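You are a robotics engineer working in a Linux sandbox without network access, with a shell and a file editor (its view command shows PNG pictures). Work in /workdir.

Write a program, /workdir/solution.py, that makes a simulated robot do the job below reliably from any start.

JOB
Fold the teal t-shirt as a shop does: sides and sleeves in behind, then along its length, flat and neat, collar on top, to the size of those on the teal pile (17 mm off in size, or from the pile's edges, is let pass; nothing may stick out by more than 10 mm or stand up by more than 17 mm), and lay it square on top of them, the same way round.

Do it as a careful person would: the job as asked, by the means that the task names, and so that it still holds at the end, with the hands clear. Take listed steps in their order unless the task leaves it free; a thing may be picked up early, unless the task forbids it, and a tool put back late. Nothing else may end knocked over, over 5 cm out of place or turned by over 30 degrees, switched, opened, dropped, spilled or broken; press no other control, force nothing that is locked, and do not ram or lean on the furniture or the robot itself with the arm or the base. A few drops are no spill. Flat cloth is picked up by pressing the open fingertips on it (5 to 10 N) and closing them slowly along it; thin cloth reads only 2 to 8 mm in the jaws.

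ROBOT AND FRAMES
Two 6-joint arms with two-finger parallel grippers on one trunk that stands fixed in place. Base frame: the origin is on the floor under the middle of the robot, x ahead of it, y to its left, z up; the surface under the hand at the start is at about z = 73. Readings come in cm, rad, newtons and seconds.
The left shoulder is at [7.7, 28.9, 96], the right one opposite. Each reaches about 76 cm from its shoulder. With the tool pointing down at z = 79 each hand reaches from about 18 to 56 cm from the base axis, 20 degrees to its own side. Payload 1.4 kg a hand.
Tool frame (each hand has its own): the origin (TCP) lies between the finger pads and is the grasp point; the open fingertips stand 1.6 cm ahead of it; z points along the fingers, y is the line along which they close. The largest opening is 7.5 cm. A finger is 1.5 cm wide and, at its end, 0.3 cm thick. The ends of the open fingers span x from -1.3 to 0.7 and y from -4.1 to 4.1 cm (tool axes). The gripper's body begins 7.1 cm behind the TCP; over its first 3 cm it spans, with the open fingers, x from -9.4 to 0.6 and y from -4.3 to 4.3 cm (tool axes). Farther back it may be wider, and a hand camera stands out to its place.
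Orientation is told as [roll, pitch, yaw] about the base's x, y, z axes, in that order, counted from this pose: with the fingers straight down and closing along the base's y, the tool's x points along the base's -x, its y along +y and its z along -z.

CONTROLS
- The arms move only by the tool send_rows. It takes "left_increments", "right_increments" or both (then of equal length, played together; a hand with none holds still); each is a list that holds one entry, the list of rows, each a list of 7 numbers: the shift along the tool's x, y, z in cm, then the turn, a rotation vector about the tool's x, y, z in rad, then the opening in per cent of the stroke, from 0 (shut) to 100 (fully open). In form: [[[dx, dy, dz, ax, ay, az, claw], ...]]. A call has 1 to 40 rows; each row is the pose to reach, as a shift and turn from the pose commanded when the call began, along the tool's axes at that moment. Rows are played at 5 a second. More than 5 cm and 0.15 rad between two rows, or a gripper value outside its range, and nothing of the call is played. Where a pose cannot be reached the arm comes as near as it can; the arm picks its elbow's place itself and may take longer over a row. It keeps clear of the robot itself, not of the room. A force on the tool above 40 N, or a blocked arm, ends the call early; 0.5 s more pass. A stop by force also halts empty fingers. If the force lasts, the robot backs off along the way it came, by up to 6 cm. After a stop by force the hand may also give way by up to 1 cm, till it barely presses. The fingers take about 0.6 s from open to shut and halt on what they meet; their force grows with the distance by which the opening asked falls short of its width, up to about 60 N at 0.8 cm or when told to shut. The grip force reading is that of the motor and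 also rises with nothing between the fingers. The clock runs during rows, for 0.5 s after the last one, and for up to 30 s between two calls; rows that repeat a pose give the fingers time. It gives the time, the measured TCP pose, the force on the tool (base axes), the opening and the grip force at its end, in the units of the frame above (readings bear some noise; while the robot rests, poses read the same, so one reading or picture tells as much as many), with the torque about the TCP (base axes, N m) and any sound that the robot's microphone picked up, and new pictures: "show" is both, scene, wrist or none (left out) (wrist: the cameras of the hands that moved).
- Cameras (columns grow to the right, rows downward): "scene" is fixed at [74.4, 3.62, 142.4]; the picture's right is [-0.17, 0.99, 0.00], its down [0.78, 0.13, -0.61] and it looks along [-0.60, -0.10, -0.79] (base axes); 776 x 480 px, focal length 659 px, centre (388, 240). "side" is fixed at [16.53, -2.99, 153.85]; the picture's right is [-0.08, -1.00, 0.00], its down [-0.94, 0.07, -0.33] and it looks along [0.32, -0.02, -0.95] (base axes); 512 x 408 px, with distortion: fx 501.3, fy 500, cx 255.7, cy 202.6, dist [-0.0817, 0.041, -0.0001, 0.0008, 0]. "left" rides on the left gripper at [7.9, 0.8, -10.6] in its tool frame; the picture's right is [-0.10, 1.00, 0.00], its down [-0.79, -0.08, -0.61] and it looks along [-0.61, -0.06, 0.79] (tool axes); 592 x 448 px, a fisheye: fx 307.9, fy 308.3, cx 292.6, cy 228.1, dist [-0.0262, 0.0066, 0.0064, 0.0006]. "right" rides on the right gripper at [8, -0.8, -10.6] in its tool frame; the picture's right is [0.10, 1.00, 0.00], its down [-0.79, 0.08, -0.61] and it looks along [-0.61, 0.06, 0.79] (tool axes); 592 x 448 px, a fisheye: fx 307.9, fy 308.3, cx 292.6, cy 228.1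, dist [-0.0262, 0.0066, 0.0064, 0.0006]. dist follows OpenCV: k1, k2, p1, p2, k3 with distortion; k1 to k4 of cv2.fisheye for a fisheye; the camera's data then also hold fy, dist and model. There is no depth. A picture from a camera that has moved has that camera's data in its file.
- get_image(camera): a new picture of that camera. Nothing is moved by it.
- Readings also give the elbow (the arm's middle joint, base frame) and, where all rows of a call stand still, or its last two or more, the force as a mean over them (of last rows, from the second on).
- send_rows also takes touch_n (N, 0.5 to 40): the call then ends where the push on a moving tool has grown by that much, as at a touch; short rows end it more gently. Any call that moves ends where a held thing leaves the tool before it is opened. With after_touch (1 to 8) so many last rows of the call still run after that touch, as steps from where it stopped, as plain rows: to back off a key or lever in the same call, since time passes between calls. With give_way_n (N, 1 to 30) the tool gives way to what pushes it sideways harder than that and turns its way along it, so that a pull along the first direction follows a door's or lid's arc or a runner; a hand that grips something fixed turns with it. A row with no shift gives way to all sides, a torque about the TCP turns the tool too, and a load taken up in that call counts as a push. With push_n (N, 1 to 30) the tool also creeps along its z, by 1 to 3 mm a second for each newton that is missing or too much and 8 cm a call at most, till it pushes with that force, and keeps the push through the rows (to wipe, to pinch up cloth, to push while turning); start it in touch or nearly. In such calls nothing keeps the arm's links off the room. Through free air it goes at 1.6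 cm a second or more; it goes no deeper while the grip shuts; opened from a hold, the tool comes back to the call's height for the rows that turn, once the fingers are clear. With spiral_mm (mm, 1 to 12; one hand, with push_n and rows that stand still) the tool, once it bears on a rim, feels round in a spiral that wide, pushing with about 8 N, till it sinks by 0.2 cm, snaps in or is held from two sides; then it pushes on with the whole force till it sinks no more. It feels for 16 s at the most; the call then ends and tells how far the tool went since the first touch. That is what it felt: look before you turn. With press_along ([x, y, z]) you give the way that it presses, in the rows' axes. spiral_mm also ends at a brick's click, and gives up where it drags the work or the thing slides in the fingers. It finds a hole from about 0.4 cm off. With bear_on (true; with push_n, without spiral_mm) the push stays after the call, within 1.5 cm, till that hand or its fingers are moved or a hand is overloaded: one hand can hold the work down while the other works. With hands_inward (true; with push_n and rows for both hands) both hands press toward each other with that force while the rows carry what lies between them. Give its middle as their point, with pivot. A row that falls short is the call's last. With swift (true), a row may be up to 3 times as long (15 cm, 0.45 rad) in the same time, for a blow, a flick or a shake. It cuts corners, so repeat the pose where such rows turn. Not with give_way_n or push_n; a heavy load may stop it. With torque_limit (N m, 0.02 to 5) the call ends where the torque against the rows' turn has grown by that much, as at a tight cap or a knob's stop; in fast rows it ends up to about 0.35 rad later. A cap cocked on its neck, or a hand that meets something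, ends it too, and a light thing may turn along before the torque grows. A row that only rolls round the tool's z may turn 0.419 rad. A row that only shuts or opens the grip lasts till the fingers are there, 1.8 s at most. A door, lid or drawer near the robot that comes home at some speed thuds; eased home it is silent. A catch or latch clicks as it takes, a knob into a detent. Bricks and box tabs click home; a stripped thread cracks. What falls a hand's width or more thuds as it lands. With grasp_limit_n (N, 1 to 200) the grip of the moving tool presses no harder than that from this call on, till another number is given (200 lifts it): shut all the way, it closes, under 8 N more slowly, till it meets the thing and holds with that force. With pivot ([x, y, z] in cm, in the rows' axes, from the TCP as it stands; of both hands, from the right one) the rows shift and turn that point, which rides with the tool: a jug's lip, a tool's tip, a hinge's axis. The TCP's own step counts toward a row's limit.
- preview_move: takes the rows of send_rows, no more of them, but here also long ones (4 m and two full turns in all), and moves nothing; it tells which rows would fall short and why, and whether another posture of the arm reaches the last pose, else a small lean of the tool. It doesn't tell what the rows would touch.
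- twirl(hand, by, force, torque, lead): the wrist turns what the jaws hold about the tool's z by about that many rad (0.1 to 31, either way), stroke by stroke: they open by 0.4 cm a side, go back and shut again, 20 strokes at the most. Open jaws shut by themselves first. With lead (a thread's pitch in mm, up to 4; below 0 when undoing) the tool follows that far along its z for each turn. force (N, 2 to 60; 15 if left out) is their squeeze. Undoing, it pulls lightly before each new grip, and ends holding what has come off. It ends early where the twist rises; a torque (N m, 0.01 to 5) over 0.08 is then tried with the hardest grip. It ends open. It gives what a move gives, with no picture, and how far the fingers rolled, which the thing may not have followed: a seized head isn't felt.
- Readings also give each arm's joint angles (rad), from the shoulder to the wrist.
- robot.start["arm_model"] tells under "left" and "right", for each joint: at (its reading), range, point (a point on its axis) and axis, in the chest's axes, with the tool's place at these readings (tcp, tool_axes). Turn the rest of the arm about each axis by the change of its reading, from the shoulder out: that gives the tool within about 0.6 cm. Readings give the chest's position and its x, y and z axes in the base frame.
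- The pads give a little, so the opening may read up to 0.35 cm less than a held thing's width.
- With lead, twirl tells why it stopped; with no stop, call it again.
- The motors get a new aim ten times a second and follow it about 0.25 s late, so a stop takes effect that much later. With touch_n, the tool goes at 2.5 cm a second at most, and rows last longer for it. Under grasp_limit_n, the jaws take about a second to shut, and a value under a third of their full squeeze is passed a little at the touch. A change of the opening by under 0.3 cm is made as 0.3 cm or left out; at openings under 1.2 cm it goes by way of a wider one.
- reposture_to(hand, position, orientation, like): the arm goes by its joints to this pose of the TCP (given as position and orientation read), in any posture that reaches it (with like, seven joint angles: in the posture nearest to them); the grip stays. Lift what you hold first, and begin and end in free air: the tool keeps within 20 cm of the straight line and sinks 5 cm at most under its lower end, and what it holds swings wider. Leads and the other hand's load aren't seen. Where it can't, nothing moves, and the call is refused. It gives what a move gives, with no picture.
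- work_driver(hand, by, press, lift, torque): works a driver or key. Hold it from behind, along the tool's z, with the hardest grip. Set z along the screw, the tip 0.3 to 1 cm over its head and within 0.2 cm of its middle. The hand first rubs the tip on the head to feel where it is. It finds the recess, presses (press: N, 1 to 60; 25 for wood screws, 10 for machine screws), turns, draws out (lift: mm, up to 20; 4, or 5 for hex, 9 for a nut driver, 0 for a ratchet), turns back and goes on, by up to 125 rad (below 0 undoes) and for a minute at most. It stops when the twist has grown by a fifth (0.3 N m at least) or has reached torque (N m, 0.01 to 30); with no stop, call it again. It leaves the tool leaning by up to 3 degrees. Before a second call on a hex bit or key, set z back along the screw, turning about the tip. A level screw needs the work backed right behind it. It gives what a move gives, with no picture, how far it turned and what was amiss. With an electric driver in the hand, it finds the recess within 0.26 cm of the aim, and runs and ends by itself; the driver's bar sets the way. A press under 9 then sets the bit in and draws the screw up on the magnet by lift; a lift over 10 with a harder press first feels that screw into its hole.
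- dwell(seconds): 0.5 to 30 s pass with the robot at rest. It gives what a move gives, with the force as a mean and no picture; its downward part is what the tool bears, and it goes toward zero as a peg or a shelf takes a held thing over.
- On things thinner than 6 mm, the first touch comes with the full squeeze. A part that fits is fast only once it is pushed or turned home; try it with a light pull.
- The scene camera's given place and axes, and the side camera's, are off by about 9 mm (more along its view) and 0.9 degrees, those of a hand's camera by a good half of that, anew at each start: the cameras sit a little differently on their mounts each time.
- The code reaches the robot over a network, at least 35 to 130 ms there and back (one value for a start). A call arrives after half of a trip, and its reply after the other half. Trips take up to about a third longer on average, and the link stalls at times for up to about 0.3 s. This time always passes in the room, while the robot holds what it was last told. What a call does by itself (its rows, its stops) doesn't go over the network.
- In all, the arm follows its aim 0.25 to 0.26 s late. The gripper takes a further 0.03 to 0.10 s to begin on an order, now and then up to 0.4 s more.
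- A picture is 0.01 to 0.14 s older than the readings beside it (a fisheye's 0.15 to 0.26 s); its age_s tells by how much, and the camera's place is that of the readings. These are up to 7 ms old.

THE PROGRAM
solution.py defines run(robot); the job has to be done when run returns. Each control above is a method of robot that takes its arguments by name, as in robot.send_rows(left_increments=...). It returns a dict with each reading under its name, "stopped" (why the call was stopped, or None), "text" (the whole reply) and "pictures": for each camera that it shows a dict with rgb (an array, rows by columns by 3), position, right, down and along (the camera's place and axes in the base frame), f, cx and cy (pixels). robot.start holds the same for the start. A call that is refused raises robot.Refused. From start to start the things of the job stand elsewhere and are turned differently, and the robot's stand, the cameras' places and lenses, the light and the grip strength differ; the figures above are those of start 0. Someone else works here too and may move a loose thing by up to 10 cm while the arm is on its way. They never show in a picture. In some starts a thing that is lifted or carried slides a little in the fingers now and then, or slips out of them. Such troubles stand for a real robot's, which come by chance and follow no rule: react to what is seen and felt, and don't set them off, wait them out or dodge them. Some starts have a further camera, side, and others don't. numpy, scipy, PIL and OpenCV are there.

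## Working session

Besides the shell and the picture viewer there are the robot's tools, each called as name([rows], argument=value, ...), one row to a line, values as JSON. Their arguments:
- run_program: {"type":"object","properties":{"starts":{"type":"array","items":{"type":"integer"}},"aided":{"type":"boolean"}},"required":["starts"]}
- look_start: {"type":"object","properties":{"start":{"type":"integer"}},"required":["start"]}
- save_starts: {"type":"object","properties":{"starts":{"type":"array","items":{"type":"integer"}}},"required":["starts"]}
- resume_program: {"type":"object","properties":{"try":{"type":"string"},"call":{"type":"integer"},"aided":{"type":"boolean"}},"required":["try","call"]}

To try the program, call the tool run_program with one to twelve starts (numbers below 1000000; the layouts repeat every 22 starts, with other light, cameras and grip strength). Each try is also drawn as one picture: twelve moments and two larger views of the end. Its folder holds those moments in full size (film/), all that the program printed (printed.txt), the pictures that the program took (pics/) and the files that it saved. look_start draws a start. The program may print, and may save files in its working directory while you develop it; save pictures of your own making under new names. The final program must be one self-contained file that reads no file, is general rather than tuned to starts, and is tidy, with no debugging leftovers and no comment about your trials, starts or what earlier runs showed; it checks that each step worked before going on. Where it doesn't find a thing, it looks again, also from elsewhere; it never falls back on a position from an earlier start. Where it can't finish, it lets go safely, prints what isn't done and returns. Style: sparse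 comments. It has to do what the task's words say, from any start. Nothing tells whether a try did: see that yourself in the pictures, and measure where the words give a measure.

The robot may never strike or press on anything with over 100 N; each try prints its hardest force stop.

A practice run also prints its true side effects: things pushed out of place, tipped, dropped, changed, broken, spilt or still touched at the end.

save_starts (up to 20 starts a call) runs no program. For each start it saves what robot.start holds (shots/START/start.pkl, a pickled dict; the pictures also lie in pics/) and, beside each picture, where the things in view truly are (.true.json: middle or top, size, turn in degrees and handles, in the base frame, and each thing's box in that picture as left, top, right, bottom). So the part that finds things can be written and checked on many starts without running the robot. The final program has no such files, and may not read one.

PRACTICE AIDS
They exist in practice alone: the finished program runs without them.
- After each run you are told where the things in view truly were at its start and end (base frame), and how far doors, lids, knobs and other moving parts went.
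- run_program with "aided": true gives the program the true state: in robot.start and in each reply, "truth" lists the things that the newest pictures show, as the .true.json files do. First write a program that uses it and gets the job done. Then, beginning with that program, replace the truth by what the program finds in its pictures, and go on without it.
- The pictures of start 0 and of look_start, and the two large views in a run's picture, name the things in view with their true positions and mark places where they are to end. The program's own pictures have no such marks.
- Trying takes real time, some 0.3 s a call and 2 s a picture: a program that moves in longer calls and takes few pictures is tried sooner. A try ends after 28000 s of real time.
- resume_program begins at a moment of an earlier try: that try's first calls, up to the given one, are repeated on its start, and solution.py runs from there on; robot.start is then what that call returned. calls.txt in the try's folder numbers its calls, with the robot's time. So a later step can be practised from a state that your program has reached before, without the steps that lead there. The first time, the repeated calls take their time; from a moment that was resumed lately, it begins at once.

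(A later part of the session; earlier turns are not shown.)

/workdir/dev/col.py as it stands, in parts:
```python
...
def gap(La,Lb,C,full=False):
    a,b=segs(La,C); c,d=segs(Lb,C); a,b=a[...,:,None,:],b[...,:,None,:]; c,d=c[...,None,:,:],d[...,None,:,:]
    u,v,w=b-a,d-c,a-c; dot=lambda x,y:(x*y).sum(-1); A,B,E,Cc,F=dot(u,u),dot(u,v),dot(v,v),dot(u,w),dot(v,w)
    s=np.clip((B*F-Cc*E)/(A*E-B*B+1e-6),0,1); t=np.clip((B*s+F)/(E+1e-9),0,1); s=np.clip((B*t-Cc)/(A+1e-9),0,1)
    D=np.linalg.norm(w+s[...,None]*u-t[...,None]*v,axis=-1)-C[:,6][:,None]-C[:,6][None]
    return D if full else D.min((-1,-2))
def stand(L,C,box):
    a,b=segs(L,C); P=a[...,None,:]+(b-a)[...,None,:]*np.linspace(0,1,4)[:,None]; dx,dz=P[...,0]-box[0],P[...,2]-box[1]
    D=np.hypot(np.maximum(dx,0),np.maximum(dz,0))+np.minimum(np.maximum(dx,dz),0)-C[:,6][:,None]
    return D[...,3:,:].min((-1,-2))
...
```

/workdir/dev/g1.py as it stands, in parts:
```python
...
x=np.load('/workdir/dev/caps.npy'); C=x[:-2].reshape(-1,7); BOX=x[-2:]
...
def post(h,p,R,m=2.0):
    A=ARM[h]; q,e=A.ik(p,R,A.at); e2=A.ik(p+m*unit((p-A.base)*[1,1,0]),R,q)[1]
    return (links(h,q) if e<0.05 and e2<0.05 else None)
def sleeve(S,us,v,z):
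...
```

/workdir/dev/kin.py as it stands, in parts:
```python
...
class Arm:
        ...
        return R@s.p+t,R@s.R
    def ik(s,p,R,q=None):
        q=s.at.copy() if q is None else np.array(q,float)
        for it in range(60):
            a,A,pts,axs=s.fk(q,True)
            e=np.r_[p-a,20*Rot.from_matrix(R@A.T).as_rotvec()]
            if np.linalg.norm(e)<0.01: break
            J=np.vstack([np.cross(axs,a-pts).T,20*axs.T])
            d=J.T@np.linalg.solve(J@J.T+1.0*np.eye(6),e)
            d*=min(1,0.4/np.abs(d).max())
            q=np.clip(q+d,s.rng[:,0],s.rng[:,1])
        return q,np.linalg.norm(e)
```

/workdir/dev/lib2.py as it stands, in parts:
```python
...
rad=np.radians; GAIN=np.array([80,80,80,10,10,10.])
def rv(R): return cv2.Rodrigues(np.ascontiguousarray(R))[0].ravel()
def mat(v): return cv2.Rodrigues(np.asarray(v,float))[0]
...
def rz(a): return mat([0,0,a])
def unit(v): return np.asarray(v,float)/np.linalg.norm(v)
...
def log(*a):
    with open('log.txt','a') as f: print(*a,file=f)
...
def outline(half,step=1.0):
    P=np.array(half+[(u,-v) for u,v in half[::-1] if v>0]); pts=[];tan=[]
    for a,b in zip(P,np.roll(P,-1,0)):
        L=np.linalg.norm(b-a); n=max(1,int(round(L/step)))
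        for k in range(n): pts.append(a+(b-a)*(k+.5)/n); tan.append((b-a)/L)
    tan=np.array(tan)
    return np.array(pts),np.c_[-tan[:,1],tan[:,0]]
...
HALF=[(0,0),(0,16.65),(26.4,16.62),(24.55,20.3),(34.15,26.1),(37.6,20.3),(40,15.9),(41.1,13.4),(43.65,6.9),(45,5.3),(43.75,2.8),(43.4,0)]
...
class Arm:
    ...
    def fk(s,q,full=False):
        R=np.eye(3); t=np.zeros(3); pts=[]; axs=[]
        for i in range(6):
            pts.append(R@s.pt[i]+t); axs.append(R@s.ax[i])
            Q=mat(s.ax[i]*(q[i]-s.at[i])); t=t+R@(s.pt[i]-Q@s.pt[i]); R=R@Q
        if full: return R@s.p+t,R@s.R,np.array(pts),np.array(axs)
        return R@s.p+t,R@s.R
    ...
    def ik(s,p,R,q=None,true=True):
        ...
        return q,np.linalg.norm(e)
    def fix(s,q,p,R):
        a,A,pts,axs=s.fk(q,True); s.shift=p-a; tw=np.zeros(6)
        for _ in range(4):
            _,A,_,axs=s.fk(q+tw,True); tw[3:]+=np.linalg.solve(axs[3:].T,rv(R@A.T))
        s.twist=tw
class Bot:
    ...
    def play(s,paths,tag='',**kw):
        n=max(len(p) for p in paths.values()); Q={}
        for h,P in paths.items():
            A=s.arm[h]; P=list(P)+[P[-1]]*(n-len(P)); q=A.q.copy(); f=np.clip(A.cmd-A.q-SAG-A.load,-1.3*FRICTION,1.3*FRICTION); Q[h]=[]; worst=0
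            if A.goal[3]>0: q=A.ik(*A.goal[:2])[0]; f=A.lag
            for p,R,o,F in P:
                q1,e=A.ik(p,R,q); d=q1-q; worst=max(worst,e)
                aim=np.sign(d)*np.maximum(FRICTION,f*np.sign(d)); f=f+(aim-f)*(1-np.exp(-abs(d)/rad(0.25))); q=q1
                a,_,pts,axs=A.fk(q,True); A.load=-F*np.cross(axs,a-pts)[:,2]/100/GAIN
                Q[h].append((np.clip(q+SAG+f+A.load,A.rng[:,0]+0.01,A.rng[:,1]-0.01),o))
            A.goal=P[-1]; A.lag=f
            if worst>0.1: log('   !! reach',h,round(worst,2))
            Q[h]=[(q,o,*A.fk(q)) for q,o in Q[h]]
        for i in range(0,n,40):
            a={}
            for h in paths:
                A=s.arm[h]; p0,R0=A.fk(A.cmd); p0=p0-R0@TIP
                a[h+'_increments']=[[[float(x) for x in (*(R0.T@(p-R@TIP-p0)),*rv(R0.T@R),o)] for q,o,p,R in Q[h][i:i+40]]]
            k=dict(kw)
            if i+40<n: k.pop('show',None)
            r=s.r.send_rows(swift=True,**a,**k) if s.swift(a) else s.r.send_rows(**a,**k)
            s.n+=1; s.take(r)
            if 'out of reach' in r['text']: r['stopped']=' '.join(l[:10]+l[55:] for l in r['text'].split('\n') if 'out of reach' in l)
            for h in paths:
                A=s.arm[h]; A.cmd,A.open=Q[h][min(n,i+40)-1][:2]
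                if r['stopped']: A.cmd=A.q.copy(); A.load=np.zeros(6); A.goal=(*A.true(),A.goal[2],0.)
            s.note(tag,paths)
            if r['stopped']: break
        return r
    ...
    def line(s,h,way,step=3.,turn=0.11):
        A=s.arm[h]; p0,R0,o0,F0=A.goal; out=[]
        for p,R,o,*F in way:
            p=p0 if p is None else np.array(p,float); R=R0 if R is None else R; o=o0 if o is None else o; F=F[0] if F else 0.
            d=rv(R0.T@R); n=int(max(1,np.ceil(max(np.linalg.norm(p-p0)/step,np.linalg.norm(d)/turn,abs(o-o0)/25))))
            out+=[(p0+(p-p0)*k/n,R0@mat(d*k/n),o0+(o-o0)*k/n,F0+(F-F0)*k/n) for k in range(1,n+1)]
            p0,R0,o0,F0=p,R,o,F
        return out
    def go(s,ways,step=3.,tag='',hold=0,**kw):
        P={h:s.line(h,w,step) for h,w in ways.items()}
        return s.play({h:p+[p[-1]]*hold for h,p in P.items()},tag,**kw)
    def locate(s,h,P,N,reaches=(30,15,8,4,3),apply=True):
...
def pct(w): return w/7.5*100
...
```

View /workdir/dev/m.png

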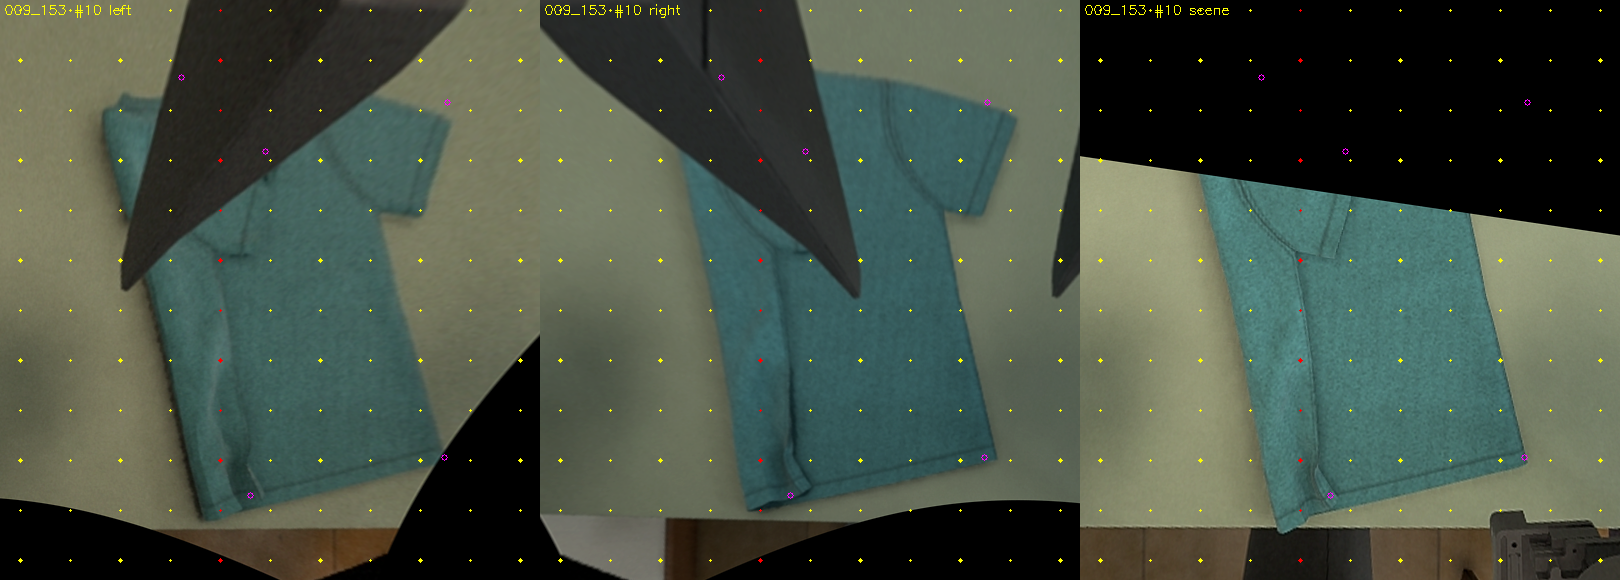

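```bash
cd /workdir; cat > dev/e8.py <<'E'
from scipy.optimize import nnls
MOCK=False
SG={'left':1,'right':-1}; OTHER={'left':'right','right':'left'}; MID=21.5; GYR=15.5
class Frame:
    def __init__(s,x,y,yaw,z=TABLE):
        s.o=np.array([x,y,z]); s.yaw=yaw; s.u=np.array([np.cos(yaw),np.sin(yaw),0]); s.v=np.cross(UP,s.u)
    def __call__(s,a,c,z=0.): return s.o+a*s.u+c*s.v+z*UP
    def tool(s,fwd=0,left=0,turn=0): return tool(s.yaw+rad(turn),rad(fwd)*s.u+rad(left)*s.v)
    def slid(s,t):
        m=Frame(0,0,s.yaw+t[2]/GYR); m.o=s(MID,0)+rz(s.yaw+t[2]/GYR/2)@[t[0],t[1],0]-MID*m.u; return m
    def to(s,t): return np.r_[((t(MID,0)-s(MID,0))@rz((s.yaw+t.yaw)/2))[:2],GYR*(t.yaw-s.yaw)]
def shirt(b): return [t for t in b.last['truth'] if t['name']=='teal t-shirt'][0]
def frame(b,stage,guess):
    if MOCK and stage!='start': return guess
    t=shirt(b); a=np.array(t['own_corners']); nk=np.array(t['neck'])
    p,m=((a[0]+a[1])/2,(0,0)) if stage!='half' else (a[0],(0,-16.65))
    d=nk-p; yaw=np.arctan2(d[1],d[0])-np.arctan2(-m[1],43.4); S=Frame(0,0,yaw); S.o[:2]=(nk-43.4*S.u)[:2]
    log('frame',stage,S.o[:2],np.degrees(yaw).round(1),'corners',[((c-S.o)@np.c_[S.u,S.v,UP]).round(1).tolist() for c in a],'top',t['top_z']); return S
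def model(S,keep=None):
    pts,nrm=outline(HALF)
    if keep is not None: k=pts[:,1]*keep>-6; pts,nrm=pts[k],nrm[k]
    return S.o+pts[:,:1]*S.u+pts[:,1:]*S.v+0.2*UP,nrm[:,:1]*S.u+nrm[:,1:]*S.v
def floor(R,w): return -min((R@[x,y,0])[2] for x in(-0.5,1.0) for y in(-w/2-0.1,w/2+0.1))
def blend(A,B,k): return A@mat(rv(A.T@B)*np.clip(k,0,1))
def reach(b,h,p,make,lo=0,hi=45,m=1.5):
    A=b.arm[h]; out=unit((p-A.base)*[1,1,0])
    for t in range(lo,hi+1,3):
        if A.ik(p+m*out,make(t),A.at)[1]<0.05: break
    return make(t)
def home(b,tag='home',show='both'):
    W={h:b.line(h,[(b.arm[h].goal[0]+4*UP+3*unit((b.arm[h].base-b.arm[h].goal[0])*[1,1,0]),None,None),((36,SG[h]*21,97),tool(0,(-rad(10),0)),0)],4.5,0.14) for h in HANDS}
    b.play({h:w+[w[-1]] for h,w in W.items()},tag,show=show)
def grips(S):
    u=lambda v: max(5,(26.5-S(0,v)[0])/S.u[0])
    return {'F':(0,(35,17),(35,-17)),'B':(180,(3,12),(3,-12)),'R':(-90,(u(-13.5),-13.5),(30,-19)),'L':(90,(30,19),(u(13.5),13.5))}
def place(b,S,T):
    for n in range(5):
        need=S.to(T)
        if np.all(abs(T.o-S.o)[:2]<[1.5,2]) and abs(T.yaw-S.yaw)<rad(3): break
        G=grips(S); gen={k:np.array([[np.cos(a),np.sin(a),((u-MID)*np.sin(a)-v*np.cos(a))/GYR] for u,v in g[1:] for a in rad([g[0]-40,g[0]+40])]).T for k,g in G.items()}
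        best=(1e9,)
        for ks in ['F','B','R','L','FR','FL','BR','BL','RL']:
            A=np.hstack([gen[k] for k in ks]); x,e=nnls(np.vstack([A,np.full(A.shape[1],0.06)]),np.r_[need,0])
            t=A[:,:4]@x[:4]
            if np.linalg.norm(t)>0.5 and e+0.7*len(ks)<best[0]: best=(e+0.7*len(ks),ks,t)
        log('plan',need,best); k=best[1][0]
        drag(b,S,best[2],dict(zip(HANDS,G[k][1:])),{'F':(5,5),'B':(10,10),'R':(35,12),'L':(12,35)}[k]); S=frame(b,'flat',S.slid(best[2]))
    return S
def drag(b,S,tw,pts,roll,z0=0.2,F=3):
    R={}; T=S.slid(tw)
    for h,r in zip(HANDS,roll):
        R[h]=[reach(b,h,X(*pts[h]),lambda t: tool(0,unit((b.arm[h].base-X(*pts[h]))*[1,1,0])*rad(t)+[0,SG[h]*rad(r),0])) for X in(S,T)]
    z={h:[floor(r,0.6)+z0 for r in R[h]] for h in HANDS}
    b.go({h:[(S(*pts[h],7),R[h][0],pct(0.6)),(S(*pts[h],z[h][0]+1.8),None,None)] for h in HANDS},step=4,tag='above')
    P={h:b.line(h,[(S(*pts[h],z[h][0]),None,None),(None,None,None,F)],0.7) for h in HANDS}
    n=int(max(np.linalg.norm(S(*pts[h])-T(*pts[h])) for h in HANDS)/1.3)+2
    for h in HANDS:
        out=0.3*unit(T(*pts[h])-T(*pts[OTHER[h]]))
        P[h]=P[h][-4:]+[(S.slid(tw*i/n)(*pts[h],z[h][0]+(z[h][1]-z[h][0])*i/n)+out*i/n,blend(*R[h],i/n),pct(0.6),F) for i in range(1,n+1)]
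    b.play(P,'drag')
    home(b)
def close(b,spots,w,V,z=0.):
    "spots: hand -> (middle, inward direction, R)"
    b.go({h:[(p+UP*(floor(R,w)+z+1.2),R,None),(p+UP*(floor(R,w)+z),None,None),(None,None,None,V['F'])] for h,(p,d,R) in spots.items()},step=0.6,tag='press')
    n=int(w/0.5); k=V['drift']
    b.play({h:[(p+d*k*w/2*i/n+UP*(z+floor(R,w*(1-i/n))),R,pct(w)*(1-i/n),V['F']) for i in range(1,n+1)] for h,(p,d,R) in spots.items()},'close',grasp_limit_n=8)
    b.go({h:[(p+d*w/2+UP*(z+floor(R,0)+1),None,None)] for h,(p,d,R) in spots.items()},step=0.8,tag='lift',show='wrist')
    return all(b.arm[h].width>0.1 for h in spots)
def side(b,own,S,V,keep):
    opp=OTHER[own]; g=SG[own]; w=V['w']; us=32.3; uh=V['uh']
    U={own:us,opp:uh}; E={own:24.7,opp:16.65}
    mid={h:E[h]+V['out']-w/2 for h in HANDS}; G={h:mid[h]-w/2 for h in HANDS}
    R={own:reach(b,own,S(us,g*mid[own]),lambda t:S.tool(-t,g*1)),opp:reach(b,opp,S(uh,g*mid[opp]),lambda t:S.tool(-t,g*1),lo=0,hi=15,m=1)}
    b.go({own:[(S(us,g*mid[own],6),R[own],pct(w)),(S(us,g*mid[own],2.7),None,None)],opp:[(S(uh+2,-g*6,14),S.tool(0,-g*20),pct(w)),(S(uh,g*(mid[opp]-3),5),S.tool(0,-g*15),None),(S(uh,g*mid[opp],2.7),R[opp],None)]},step=4,tag='above',hold=2,show='wrist')
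    for h in HANDS: b.locate(h,*model(S,keep))
    if not close(b,{h:(S(U[h],g*mid[h]),-g*S.v,R[h]) for h in HANDS},w,V): log('PINCH FAILED')
    S0=S; S=frame(b,'pinched' ,S) if False else S
    if not MOCK:
        t=shirt(b); log('moved',((np.array(t['neck'])-S(43.4,0))@np.c_[S.u,S.v]).round(1),((np.array(t['own_corners'][0])-S(0,-16.65))@np.c_[S.u,S.v]).round(1))
    end={h:2*9.45-G[h]+V['end'] for h in HANDS}; z1={own:1.8 if keep is None else 2.3,opp:1.8}
    R2={own:reach(b,own,S(us,g*end[own],2),lambda t:S.tool(-min(t,36),g*max(0,t-36)+g*min(t,36)*0.3,-g*12),hi=66),opp:S.tool(0,-g*45)}
    n=16; P={}
    for h in HANDS:
        L=(G[h]-end[h])/2; th=np.pi*np.arange(1,n+1)/n
        P[h]=[(S(U[h],g*(G[h]-L+L*np.cos(t)),1.2+(z1[h]-1.2)*t/np.pi+(V['k']*L if h==own else 2.5)*np.sin(t)),blend(R[h],R2[h],t/(2.6 if h==own else 1.3)),0,0) for t in th]
    b.play(P,'over',show='wrist')
    b.go({h:[(None,None,pct(1.6)),(None,None,None),(b.arm[h].goal[0]-g*2.5*S.v+0.8*UP,None,None),(b.arm[h].goal[0]-g*3.5*S.v+3*UP,None,None)] for h in HANDS},step=1.5,tag='off')
    home(b)
def length(b,S,V):
    w=V['w2']; mid=w/2-V['out2']; G=mid+w/2; v=6
    post=lambda h,t: mat(-rad(t)*S.v)@S.tool(0,SG[h]*30,-SG[h]*90)
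    R={h:post(h,0) for h in HANDS}
    b.go({h:[(S(mid,SG[h]*(v+3),9),R[h],pct(w)),(S(mid,SG[h]*v,4),None,None)] for h in HANDS},step=4,tag='above',hold=2,show='wrist')
    pts,nrm=outline(HALF); k=abs(pts[:,1])<7; pts,nrm=pts[k],nrm[k]; a=np.arange(1,40.)
    for g in(1,-1): pts=np.r_[pts,np.c_[a,a*0+9.3*g]]; nrm=np.r_[nrm,np.c_[a*0,a*0+g]]
    for h in HANDS: b.locate(h,S.o+pts[:,:1]*S.u+pts[:,1:]*S.v+0.5*UP,nrm[:,:1]*S.u+nrm[:,1:]*S.v,apply=False)
    if not close(b,{h:(S(mid,SG[h]*v),S.u,R[h]) for h in HANDS},w,V,0.2): log('PINCH FAILED')
    end=42.5-G; n=24; L=(end-G)/2; P={}
    for h in HANDS:
        R2=reach(b,h,S(end,SG[h]*v,3),lambda t:post(h,t),lo=-15)
        P[h]=[(S(G+L-L*np.cos(t),SG[h]*v,1.5+1.5*t/np.pi+V['k2']*L*np.sin(t)),blend(R[h],R2,t/2.2-0.3),0,0) for t in np.pi*np.arange(1,n+1)/n]
    b.play({h:p[:14] for h,p in P.items()},'half',show='both'); b.play({h:p[14:] for h,p in P.items()},'over',show='both')
    b.go({h:[(None,None,pct(1.6)),(None,None,None),(S(end+1,SG[h]*(v+1),4.5),None,None),(S(end+1,SG[h]*(v+3),7),None,None)] for h in HANDS},step=1.5,tag='off')
    home(b)
def transfer(b,S,V):
    h='left'; A=b.arm[h]; pile=max([t for t in b.r.start['truth'] if 'folded' in t['name']],key=lambda t:t['centre'][2]); Q=Frame(*pile['centre'][:2],rad(pile['yaw']+90),77.2)
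    w=5; mid=22-0.8+w/2; R=reach(b,h,S(mid,0),lambda t:S.tool(0,t,-90))
    b.go({h:[(S(mid,0,10),R,pct(w)),(S(mid,0,5.5),None,None)],'right':[((30,-36,95),None,None)]},step=4,tag='above',hold=2,show='both')
    close(b,{h:(S(mid,0),S.u,R)},w,V,0.3)
    b.go({h:[(S(mid+3,0,12),S.tool(-15,15,-90),None),(S(mid-3,4,24),S.tool(-20,10,-90),None),((37,20,101),tool(rad(-70)),None)]},step=2,tag='up',show='both')
    b.go({h:[((36,25,101),tool(rad(20)),None),((38,30,101),tool(Q.yaw+rad(90)),None)]},step=2,tag='turn',show='both')
    Lh=45-mid-w/2+1.5; R1=reach(b,h,Q(13,0,Lh+2),lambda t:Q.tool(-t,0,90),lo=30,hi=66); e=-11.45+2.0
    R2=Q.tool(-np.clip((Q(e,0)[0]-24)*4,0,40),0,90)
    b.go({h:[(Q(13,0,Lh+3),R1,None)]},step=2,tag='hang',hold=3,show='both')
    b.go({h:[(Q(12.5,0,Lh-2),R1,None),(Q(e+3,0,4.5),R2,None),(Q(e,0,2.2),R2,None)]},step=1.5,tag='lay',show='both')
    b.go({h:[(None,None,pct(2.5)),(None,None,None),(Q(e,0,3.2)-4*R2[:,2],None,None)]},step=1.5,tag='off',show='both')
    b.go({h:[(A.goal[0]+8*UP+3*Q.u,None,None),(Q(-8,0,20),Q.tool(),100)]},step=4,tag='look',show='both')
def run(robot):
    try: job(robot)
    except Exception:
        import traceback; log(traceback.format_exc()); print('error')
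def job(robot):
    b=Bot(robot); S=frame(b,'start',None); st=int(os.getcwd().split('start')[-1].split('_')[0])
    k=st//22%4
    V=dict(zip(('w','out','drift','F','w2','out2'),[(4.5,-0.8,0,7,4.5,-0.6),(4.5,0.7,0,7,4.5,0.8),(3.6,-0.6,0,8,4,0.8),(4,-0.6,0.5,9,5,-0.6)][k])); V.update(k=0.55,k2=0.7,uh=3.5,end=1.2); log(V)
    for h in HANDS: b.locate(h,*model(S),(40,30,15,8,4,3))
    S=place(b,S,Frame(27,0,0))
    side(b,'left',S,V,None); S=frame(b,'half',S)
    side(b,'right',S,V,-1); S=frame(b,'strip',S)
    length(b,S,V)
    if not MOCK: S.o[:2]=(np.array(shirt(b)['neck'])-43.4*S.u)[:2]
    transfer(b,S,V)
E
cat dev/lib2.py dev/e8.py > solution.py; python3 dev/mock.py 4 | cut -c1-150; for s in 0 1 2 3 5 6 7 8 9 10 11 12 13 14 15 16 17 18 19 20 21; do echo "== $s"; python3 dev/mock.py $s | awk '/^plan/{print substr($0,1,110)} /!!/{print} /gap/{if($5<2.5||$9<1)print}'; done; grep -c '!!' /tmp/mock/*/log.txt | grep -v ':0'
```

```text
frame start [20.73 14.05] -11.9 corners [[-0.0, -16.6, 0.2], [0.0, 16.6, 0.2], [34.6, 25.2, 0.3], [34.6, -25.3, 0.3]] top 73.8
{'w': 4.5, 'out': -0.8, 'drift': 0, 'F': 7, 'w2': 4.5, 'out2': -0.6, 'k': 0.55, 'k2': 0.7, 'uh': 3.5, 'end': 1.2}
plan [ 7.69 -8.87  3.22] (1.7731400124757501, 'R', array([ 7.09, -9.08,  3.71]))
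#1 above t=2.6 gap 11.6 at 8/10 stand -0.4
#2 drag t=6.8 gap 7.9 at 17/18 stand -0.7
#3 home t=9.8 gap 9.1 at 0/12 stand 8.0
#4 above t=13.4 gap 3.2 at 12/15 stand 4.0
#5 press t=15.4 gap 3.6 at 0/7 stand 2.7
#6 close t=17.8 gap 5.1 at 0/9 stand 2.7
#7 lift t=19.2 gap 3.8 at 1/4 stand 3.6
#8 over t=23.0 gap 4.5 at 12/16 stand 3.5
   !! reach left 0.2
#9 off t=24.8 gap 4.4 at 5/6 stand 3.7
#10 home t=27.6 gap 4.7 at 0/11 stand 4.3
#11 above t=31.2 gap 2.1 at 12/15 stand 2.9
#12 press t=33.2 gap 2.2 at 0/7 stand 2.0
#13 close t=35.6 gap 4.7 at 0/9 stand 2.0
#14 lift t=37.0 gap 2.9 at 1/4 stand 2.8
#15 over t=40.8 gap 4.6 at 12/16 stand 3.4
   !! reach right 1.3
#16 off t=42.6 gap 4.2 at 5/6 stand 3.4
#17 home t=45.4 gap 4.5 at 0/11 stand 4.1
#18 above t=49.8 gap 4.4 at 16/19 stand 4.9
#19 press t=52.0 gap 4.2 at 0/8 stand 3.4
#20 close t=54.4 gap 7.4 at 0/9 stand 3.4
#21 lift t=55.8 gap 4.7 at 3/4 stand 4.9
#22 half t=59.2 gap 4.1 at 0/14 stand 8.2
#23 over t=61.8 gap 5.2 at 9/10 stand 29.1
#24 off t=63.8 gap 5.2 at 0/7 stand 36.4
#25 home t=67.6 gap 11.7 at 3/16 stand 21.0
#26 above t=72.0 gap 26.4 at 14/19 stand 15.6
#27 press t=74.6 gap 27.9 at 0/10 stand 15.6
#28 close t=77.2 gap 29.2 at 0/10 stand 15.6
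   !! reach left 2.8
#29 lift t=78.6 gap 29.6 at 0/4 stand 15.6
   !! reach left 1.65
#30 up t=83.8 gap 24.5 at 9/23 stand 15.6
   !! reach left 1.9
#31 turn t=90.2 gap 37.7 at 0/29 stand 15.6
#32 hang t=95.2 gap 50.3 at 0/22 stand 15.6
#33 lay t=100.4 gap 52.5 at 0/23 stand 2.2
#34 off t=102.4 gap 52.8 at 0/7 stand 1.6
   !! reach left 1.75
#35 look t=106.6 gap 52.4 at 17/18 stand 5.7

== 0
plan [1.07 5.75 2.45] (1.2888239131866492, 'L', array([0.8 , 5.84, 2.23]))
#4 above t=12.2 gap 2.4 at 12/15 stand 3.0
   !! reach left 2.07
   !! reach right 3.15
   !! reach left 5.72
   !! reach left 1.66
   !! reach left 1.9
== 1
plan [-4.18  9.26  4.75] (1.423320235131196, 'L', array([-4.18,  9.21,  4.75]))
#1 above t=3.2 gap -0.7 at 7/13 stand 12.7
#4 above t=13.8 gap 1.8 at 12/15 stand 3.8
#5 press t=15.8 gap 2.1 at 0/7 stand 2.8
   !! reach left 4.08
#11 above t=31.6 gap 1.8 at 12/15 stand 3.8
#12 press t=33.6 gap 1.9 at 0/7 stand 2.8
   !! reach right 4.07
   !! reach left 1.66
   !! reach left 1.65
   !! reach left 1.9
== 2
plan [ 2.23 10.07 -4.89] (1.48645656195167, 'L', array([ 2.23, 10.01, -4.89]))
#2 drag t=6.4 gap 10.3 at 17/18 stand 0.8
#4 above t=13.0 gap 1.8 at 12/15 stand 3.9
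#5 press t=15.0 gap 2.1 at 0/7 stand 2.8
   !! reach left 4.27
#11 above t=30.8 gap 1.8 at 12/15 stand 3.8
#12 press t=32.8 gap 1.9 at 0/7 stand 2.8
#14 lift t=36.6 gap 2.4 at 0/4 stand 3.6
   !! reach right 4.13
   !! reach left 1.94
   !! reach left 1.66
   !! reach left 1.9
== 3
plan [ 4.92  8.28 -5.76] (1.3469063078907744, 'L', array([ 4.92,  8.23, -5.76]))
#1 above t=2.2 gap 9.4 at 0/8 stand -0.4
#2 drag t=6.6 gap 9.2 at 18/19 stand -0.7
#4 above t=13.2 gap 1.8 at 12/15 stand 3.9
#5 press t=15.2 gap 2.1 at 0/7 stand 2.8
#7 lift t=19.0 gap 2.4 at 0/4 stand 3.7
   !! reach left 4.2
#11 above t=31.0 gap 1.8 at 12/15 stand 3.8
#12 press t=33.0 gap 1.9 at 0/7 stand 2.8
#14 lift t=36.8 gap 2.4 at 0/4 stand 3.6
   !! reach right 4.31
   !! reach left 1.88
   !! reach left 1.66
   !! reach left 1.9
#33 lay t=97.4 gap 48.1 at 22/23 stand -0.7
#34 off t=99.4 gap 46.9 at 6/7 stand -0.1
== 5
plan [-1.69 -5.35 -0.45] (1.117426741711745, 'R', array([-1.69, -5.31, -0.45]))
#4 above t=11.6 gap 1.7 at 12/15 stand 3.9
#5 press t=13.6 gap 2.2 at 0/7 stand 2.8
#7 lift t=17.4 gap 2.4 at 0/4 stand 3.7
   !! reach left 3.79
#11 above t=29.4 gap 1.8 at 12/15 stand 3.8
#12 press t=31.4 gap 1.9 at 0/7 stand 2.8
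   !! reach right 4.55
   !! reach left 1.3
   !! reach left 1.64
   !! reach left 1.89
   !! reach left 0.21
   !! reach left 0.86
== 6
plan [-0.46 -1.12  1.62] (1.2053582656870123, 'R', array([-0.21, -1.42,  1.33]))
#4 above t=11.4 gap 2.1 at 12/15 stand 4.3
#11 above t=29.0 gap 2.2 at 12/15 stand 3.8
#12 press t=31.0 gap 2.4 at 0/7 stand 2.8
   !! reach right 4.3
   !! reach left 5.24
   !! reach left 1.66
   !! reach left 1.91
== 7
plan [-5.06 -2.59 -0.52] (1.0948002068744536, 'B', array([-5.03, -2.59, -0.52]))
   !! reach left 4.11
   !! reach right 4.61
   !! reach left 1.79
   !! reach left 1.66
   !! reach left 1.91
== 8
plan [ 2.54 15.52 -0.09] (1.9117860260790966, 'L', array([ 2.54, 15.42, -0.09]))
#4 above t=13.4 gap 1.8 at 12/15 stand 3.9
#5 press t=15.4 gap 2.1 at 0/7 stand 2.8
   !! reach left 4.33
#11 above t=31.2 gap 1.8 at 12/15 stand 3.8
#12 press t=33.2 gap 1.9 at 0/7 stand 2.8
#14 lift t=37.0 gap 2.4 at 0/4 stand 3.6
   !! reach right 3.98
   !! reach left 1.88
   !! reach left 1.64
   !! reach left 1.89
== 9
plan [  2.72 -10.69  -0.23] (1.534969398825596, 'R', array([  2.72, -10.63,  -0.23]))
#4 above t=12.6 gap 1.7 at 12/15 stand 3.9
#5 press t=14.6 gap 2.2 at 0/7 stand 2.8
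#7 lift t=18.4 gap 2.4 at 0/4 stand 3.7
   !! reach left 3.65
#11 above t=30.4 gap 1.8 at 12/15 stand 3.8
#12 press t=32.4 gap 1.9 at 0/7 stand 2.8
   !! reach right 4.67
   !! reach left 1.16
   !! reach left 1.66
   !! reach left 1.91
#33 lay t=97.4 gap 52.0 at 9/23 stand -0.9
#34 off t=99.4 gap 50.5 at 6/7 stand -0.0
== 10
plan [ 8.47 -8.88  2.69] (2.137650946241042, 'FR', array([ 3.44, -2.88, -6.28]))
plan [ 6.91 -3.82  8.97] (1.9830489180471207, 'FR', array([ 3.99, -0.38,  4.04]))
plan [ 2.64 -3.19  4.93] (0.9489671734690875, 'R', array([ 2.64, -3.17,  4.93]))
#7 above t=20.4 gap 15.4 at 8/10 stand -0.4
#8 drag t=23.8 gap 10.3 at 13/14 stand -0.7
#10 above t=30.4 gap 1.8 at 12/15 stand 3.9
#11 press t=32.4 gap 2.2 at 0/7 stand 2.8
#13 lift t=36.2 gap 2.4 at 0/4 stand 3.7
   !! reach left 3.8
#17 above t=48.2 gap 1.8 at 12/15 stand 3.8
#18 press t=50.2 gap 2.0 at 0/7 stand 2.8
   !! reach right 4.54
   !! reach left 1.45
   !! reach left 1.65
   !! reach left 1.89
   !! reach left 2.36
== 11
plan [-1.17  2.85 -1.48] (0.9227945142880369, 'L', array([-1.17,  2.84, -1.48]))
#4 above t=11.8 gap 1.8 at 12/15 stand 3.9
#5 press t=13.8 gap 2.2 at 0/7 stand 2.8
#7 lift t=17.6 gap 2.4 at 0/4 stand 3.7
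   !! reach left 3.93
#11 above t=29.6 gap 1.8 at 12/15 stand 3.8
#12 press t=31.6 gap 1.9 at 0/7 stand 2.8
   !! reach right 4.25
   !! reach left 1.58
   !! reach left 1.65
   !! reach left 1.9
   !! reach left 7.88
== 12
plan [-2.8  -9.48  1.18] (1.440231024482929, 'R', array([-2.8 , -9.42,  1.18]))
#4 above t=12.6 gap 1.7 at 12/15 stand 3.9
#5 press t=14.6 gap 2.2 at 0/7 stand 2.8
#7 lift t=18.4 gap 2.4 at 0/4 stand 3.7
   !! reach left 3.74
#11 above t=30.4 gap 1.8 at 12/15 stand 3.8
#12 press t=32.4 gap 2.0 at 0/7 stand 2.8
   !! reach right 4.63
   !! reach left 1.31
   !! reach left 1.65
   !! reach left 1.9
   !! reach left 4.81
== 13
plan [ 3.62 -0.62 -1.84] (0.9822783517253233, 'F', array([ 3.59, -0.62, -1.84]))
#4 above t=11.6 gap 1.8 at 12/15 stand 3.8
#5 press t=13.6 gap 2.2 at 0/7 stand 2.8
#7 lift t=17.4 gap 2.4 at 0/4 stand 3.6
   !! reach left 3.72
#11 above t=29.4 gap 1.8 at 12/15 stand 3.8
#12 press t=31.4 gap 2.0 at 0/7 stand 2.8
   !! reach right 4.23
   !! reach left 1.29
   !! reach left 1.66
   !! reach left 1.9
== 14
plan [ 1.03  9.73 -4.14] (1.4596986305129618, 'L', array([ 1.03,  9.67, -4.14]))
#4 above t=13.0 gap 1.8 at 12/15 stand 3.9
#5 press t=15.0 gap 2.1 at 0/7 stand 2.8
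   !! reach left 4.17
#11 above t=30.8 gap 1.8 at 12/15 stand 3.8
#12 press t=32.8 gap 1.9 at 0/7 stand 2.8
   !! reach right 4.14
   !! reach left 1.87
   !! reach left 1.66
   !! reach left 1.9
== 15
plan [6.46 6.54 0.96] (1.721614233031311, 'F', array([6.99, 5.86, 0.96]))
#11 above t=30.0 gap 2.3 at 12/15 stand 3.4
   !! reach right 4.74
   !! reach left 2.37
   !! reach left 1.65
   !! reach left 1.9
   !! reach left 0.65
== 16
plan [ 5.78  4.41 -0.66] (1.150972434294054, 'F', array([ 5.74,  4.41, -0.66]))
#4 above t=11.8 gap 1.8 at 12/15 stand 3.8
#5 press t=13.8 gap 2.2 at 0/7 stand 2.8
#7 lift t=17.6 gap 2.4 at 0/4 stand 3.6
   !! reach left 3.73
#11 above t=29.6 gap 1.8 at 12/15 stand 3.8
#12 press t=31.6 gap 2.0 at 0/7 stand 2.8
   !! reach right 4.18
   !! reach left 1.28
   !! reach left 1.66
   !! reach left 1.9
== 17
plan [  3.   -11.1   -2.55] (1.5734404544099456, 'R', array([  2.93, -11.07,  -2.48]))
#4 above t=13.0 gap 1.9 at 12/15 stand 3.8
#5 press t=15.0 gap 2.3 at 0/7 stand 2.7
   !! reach left 3.36
   !! reach right 4.22
   !! reach left 0.8
   !! reach left 6.25
   !! reach left 1.65
   !! reach left 1.9
   !! reach left 2.49
== 18
plan [ 7.55 -4.95  2.01] (1.2897447491577316, 'F', array([ 7.51, -4.95,  2.01]))
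#4 above t=12.0 gap 1.8 at 12/15 stand 3.8
#5 press t=14.0 gap 2.2 at 0/7 stand 2.8
   !! reach left 3.61
#11 above t=29.8 gap 1.8 at 12/15 stand 3.7
#12 press t=31.8 gap 2.0 at 0/7 stand 2.8
   !! reach right 4.16
   !! reach left 1.13
   !! reach left 1.66
   !! reach left 1.9
   !! reach left 0.17
== 19
plan [6.47 3.75 2.98] (1.2049235697988756, 'F', array([6.43, 3.75, 2.98]))
#4 above t=12.2 gap 1.8 at 12/15 stand 3.8
#5 press t=14.2 gap 2.2 at 0/7 stand 2.8
   !! reach left 3.63
#11 above t=30.0 gap 1.8 at 12/15 stand 3.7
#12 press t=32.0 gap 2.0 at 0/7 stand 2.8
   !! reach right 4.13
   !! reach left 1.22
   !! reach left 1.66
   !! reach left 1.91
#33 lay t=99.0 gap 52.2 at 22/23 stand -0.8
#34 off t=101.0 gap 48.7 at 6/7 stand -0.2
== 20
plan [-1.51  2.33 -1.73] (1.0872323485077169, 'L', array([-1.33,  2.53, -1.53]))
#4 above t=11.8 gap 2.1 at 12/15 stand 3.8
   !! reach left 3.88
#11 above t=29.6 gap 2.3 at 12/15 stand 4.1
   !! reach left 1.17
   !! reach left 1.66
   !! reach left 1.9
#33 lay t=97.4 gap 49.2 at 22/23 stand 0.6
#34 off t=99.4 gap 45.5 at 6/7 stand 0.8
== 21
plan [-0.91  4.12 -0.98] (1.021643370943973, 'L', array([-0.91,  4.09, -0.98]))
#4 above t=11.6 gap 1.8 at 12/15 stand 3.9
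#5 press t=13.6 gap 2.2 at 0/7 stand 2.8
#7 lift t=17.4 gap 2.4 at 0/4 stand 3.7
   !! reach left 4.04
#11 above t=29.4 gap 1.8 at 12/15 stand 3.8
#12 press t=31.4 gap 1.9 at 0/7 stand 2.8
   !! reach right 4.26
   !! reach left 1.63
   !! reach left 1.65
   !! reach left 1.89
/tmp/mock/x_start0/log.txt:5
/tmp/mock/x_start1/log.txt:5
/tmp/mock/x_start10/log.txt:6
/tmp/mock/x_start100/log.txt:4
/tmp/mock/x_start11/log.txt:6
/tmp/mock/x_start12/log.txt:6
/tmp/mock/x_start124/log.txt:4
/tmp/mock/x_start13/log.txt:5
/tmp/mock/x_start14/log.txt:5
/tmp/mock/x_start15/log.txt:5
/tmp/mock/x_start16/log.txt:5
/tmp/mock/x_start17/log.txt:7
/tmp/mock/x_start18/log.txt:6
/tmp/mock/x_start19/log.txt:5
/tmp/mock/x_start2/log.txt:5
/tmp/mock/x_start20/log.txt:4
/tmp/mock/x_start21/log.txt:5
/tmp/mock/x_start26/log.txt:4
/tmp/mock/x_start3/log.txt:5
/tmp/mock/x_start4/log.txt:6
/tmp/mock/x_start5/log.txt:7
/tmp/mock/x_start51/log.txt:8
/tmp/mock/x_start6/log.txt:4
/tmp/mock/x_start67/log.txt:8
/tmp/mock/x_start7/log.txt:5
/tmp/mock/x_start8/log.txt:5
/tmp/mock/x_start9/log.txt:5
```

```bash
cd /workdir; python3 - <<'E'
import re
s=open('dev/lib2.py').read()
a=s.index("    def ik("); b=s.index("    def fix(")
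s=s[:a]+'''    def ik(s,p,R,q=None):
        q=(s.q if q is None else q).copy(); lo,hi=s.rng[:,0]+0.04,s.rng[:,1]-0.04; lo[2]=0.4
        for it in range(60):
            a,A,pts,axs=s.fk(q,True); J=np.vstack([np.cross(axs,a-pts).T,3*axs.T])
            e=np.r_[p-a-s.shift,3*rv(R@s.fk(q+s.twist)[1].T)]
            d=J.T@np.linalg.solve(J@J.T+0.3*np.eye(6),e)
            held=((q<=lo)&(d<0))|((q>=hi)&(d>0))
            if held.any(): J=J*~held; d=J.T@np.linalg.solve(J@J.T+0.3*np.eye(6),e)
            if np.abs(d).max()<1e-4: break
            q=np.clip(q+d*min(1,0.3/np.abs(d).max()),lo,hi)
        return q,np.linalg.norm(e)
'''+s[b:]
s=s.replace("if worst>0.1: log('   !! reach',h,round(worst,2))","if worst>0.5: log('   !! lean',h,round(np.degrees(worst/3)))")
open('dev/lib2.py','w').write(s)
E
sed -i 's/\[1\]<0.05: break/[1]<0.01: break/' dev/e8.py; sed -i 's/e<0.05 and e2<0.05/e<0.01 and e2<0.01/' dev/g1.py
cat > dev/g4.py <<'E'
import sys; sys.path.insert(0,'/workdir/dev')
from g1 import *
def first(h,p,make,ts,m=1.):
    for t in ts:
        L=post(h,p,make(t),m)
        if L is not None: return t,L
    return None,None
for x,y,psi in((27,0,0),(27,2,-3),(27,-2,0),(25.5,0,0)):
  S=Frame(x,y,rad(psi))
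  for uh in (2.5,3.5):
   for tws in (0,-15,15,30):
    o=f'{x} {y} {psi} uh {uh} tws {tws}:'
    for tw in (-10,0,20):
        t,L=first('right',S(uh,13.6),lambda t:tool(S.yaw+rad(tw),-rad(t)*rz(rad(tw))@S.u),range(0,46,3))
        t2,L2=first('left',S(32.3,21.6),lambda t:tool(S.yaw+rad(tws),-rad(t)*rz(rad(tws))@S.u),range(0,46,3))
        D=gap(L,L2,C,True); o+=f'  [{t},{t2} g{D.min():.1f} {divmod(int(D.argmin()),10)} s{stand(L,C,BOX):.1f}]'
    if uh==2.5 or tws==0: print(o)
E
python3 dev/g4.py
```

```text
27 0 0 uh 2.5 tws 0:  [0,15 g3.3 (2, 1) s3.3]  [0,15 g2.6 (2, 1) s3.3]  [3,15 g1.7 (2, 1) s3.3]
27 0 0 uh 2.5 tws -15:  [0,15 g3.4 (2, 1) s3.3]  [0,15 g2.6 (2, 1) s3.3]  [3,15 g1.7 (2, 1) s3.3]
27 0 0 uh 2.5 tws 15:  [0,15 g3.2 (2, 1) s3.3]  [0,15 g2.5 (2, 1) s3.3]  [3,15 g1.5 (2, 1) s3.3]
27 0 0 uh 2.5 tws 30:  [0,15 g2.9 (2, 1) s3.3]  [0,15 g2.2 (2, 1) s3.3]  [3,15 g1.3 (2, 1) s3.3]
27 0 0 uh 3.5 tws 0:  [0,15 g3.4 (2, 1) s4.3]  [3,15 g2.7 (2, 1) s3.5]  [6,15 g2.1 (2, 1) s3.6]
27 2 -3 uh 2.5 tws 0:  [6,18 g2.1 (2, 1) s2.7]  [6,18 g1.7 (2, 1) s2.5]  [9,18 g1.7 (2, 1) s2.5]
27 2 -3 uh 2.5 tws -15:  [6,18 g2.2 (2, 1) s2.7]  [6,18 g1.8 (2, 1) s2.5]  [9,18 g1.8 (2, 1) s2.5]
27 2 -3 uh 2.5 tws 15:  [6,18 g1.8 (2, 1) s2.7]  [6,18 g1.4 (2, 1) s2.5]  [9,18 g1.4 (2, 1) s2.5]
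27 2 -3 uh 2.5 tws 30:  [6,18 g1.3 (2, 1) s2.7]  [6,18 g1.0 (2, 1) s2.5]  [9,18 g1.0 (2, 1) s2.5]
27 2 -3 uh 3.5 tws 0:  [9,18 g2.0 (2, 1) s3.0]  [9,18 g1.8 (2, 1) s2.9]  [9,18 g1.6 (2, 1) s3.5]
27 -2 0 uh 2.5 tws 0:  [0,15 g3.9 (2, 1) s3.3]  [0,15 g3.2 (2, 1) s3.3]  [0,15 g1.7 (2, 1) s4.0]
27 -2 0 uh 2.5 tws -15:  [0,15 g4.0 (2, 1) s3.3]  [0,15 g3.2 (2, 1) s3.3]  [0,15 g1.7 (2, 1) s4.0]
27 -2 0 uh 2.5 tws 15:  [0,18 g4.6 (2, 1) s3.3]  [0,18 g3.9 (2, 1) s3.3]  [0,18 g2.5 (2, 1) s4.0]
27 -2 0 uh 2.5 tws 30:  [0,18 g4.1 (2, 1) s3.3]  [0,18 g3.4 (2, 1) s3.3]  [0,18 g2.0 (2, 1) s4.0]
27 -2 0 uh 3.5 tws 0:  [0,15 g3.9 (2, 1) s4.3]  [0,15 g3.2 (2, 1) s4.3]  [0,15 g1.7 (2, 1) s5.0]
25.5 0 0 uh 2.5 tws 0:  [0,12 g3.5 (2, 1) s1.9]  [0,12 g2.8 (2, 1) s1.9]  [0,12 g1.5 (2, 1) s2.6]
25.5 0 0 uh 2.5 tws -15:  [0,12 g3.4 (2, 1) s1.9]  [0,12 g2.7 (2, 1) s1.9]  [0,12 g1.4 (2, 1) s2.6]
25.5 0 0 uh 2.5 tws 15:  [0,12 g3.6 (2, 1) s1.9]  [0,12 g2.9 (2, 1) s1.9]  [0,12 g1.5 (2, 1) s2.6]
25.5 0 0 uh 2.5 tws 30:  [0,12 g3.6 (2, 1) s1.9]  [0,12 g2.9 (2, 1) s1.9]  [0,12 g1.5 (2, 1) s2.6]
25.5 0 0 uh 3.5 tws 0:  [0,12 g3.5 (2, 1) s2.9]  [0,12 g2.7 (2, 1) s2.8]  [3,12 g1.9 (2, 1) s2.8]
```

```bash
cd /workdir; python3 - <<'E'
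s=open('dev/e8.py').read()
s=s.replace("(26.5-S(0,v)[0])","(28.2-S(0,v)[0])")
s=s.replace("b.go({h:[(S(*pts[h],7),R[h][0],pct(0.6)),","b.go({h:[(np.array([32,SG[h]*12,85]),R[h][0],pct(0.6))]*(r>30)+[(S(*pts[h],7),R[h][0],pct(0.6)),").replace("None,None)] for h in HANDS},step=4,tag='above')\n    P=","None,None)] for h,r in zip(HANDS,roll)},step=4,tag='above')\n    P=")
s=s.replace("lambda t:S.tool(-t,g*1)),opp:reach(b,opp,S(uh,g*mid[opp]),lambda t:S.tool(-t,g*1),lo=0,hi=15,m=1)}","lambda t:S.tool(-t,g*1),lo=18),opp:reach(b,opp,S(uh,g*mid[opp]),lambda t:S.tool(0,g*1,-8*g)@mat([0,-rad(t),0]),lo=0,hi=15,m=1)}")
s=s.replace("np.clip((Q(e,0)[0]-24)*4,0,40)","np.clip((Q(e,0)[0]-25)*4,-12,40)")
s=s.replace("uh=3.5,end=1.2","uh=3,end=1.2")
open('dev/e8.py','w').write(s)
E
cat dev/lib2.py dev/e8.py > solution.py; python3 -c "
import sys; sys.path.insert(0,'dev')
from lib2 import *
print((tool(0)@mat([0,-0.3,0]))[:,2], tool(0,(-0.3,0))[:,2])"
cat > dev/mall.sh <<'E'
for s in ${@:-$(seq 0 21)}; do echo -n "$s: "; python3 dev/mock.py $s | awk '/!!/{if($4>12)printf "lean%s ",$4} /gap/{if($5<2||$9<1)printf "%s-%s g%s s%s | ",$1,$2,$5,$9} /rror/{print}'; echo; done
E
bash dev/mall.sh
```

```text
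[ 0.3   0.   -0.96] [ 0.3   0.   -0.96]
0: 
1: 
2: 
3: #33-lay g48.6 s0.6 | 
4: 
5: 
6: 
7: 
8: 
9: #33-lay g52.2 s0.6 | 
10: 
11: 
12: 
13: 
14: 
15: 
16: 
17: 
18: 
19: #33-lay g52.4 s-0.3 | #34-off g50.0 s0.4 | 
20: 
21: 
```

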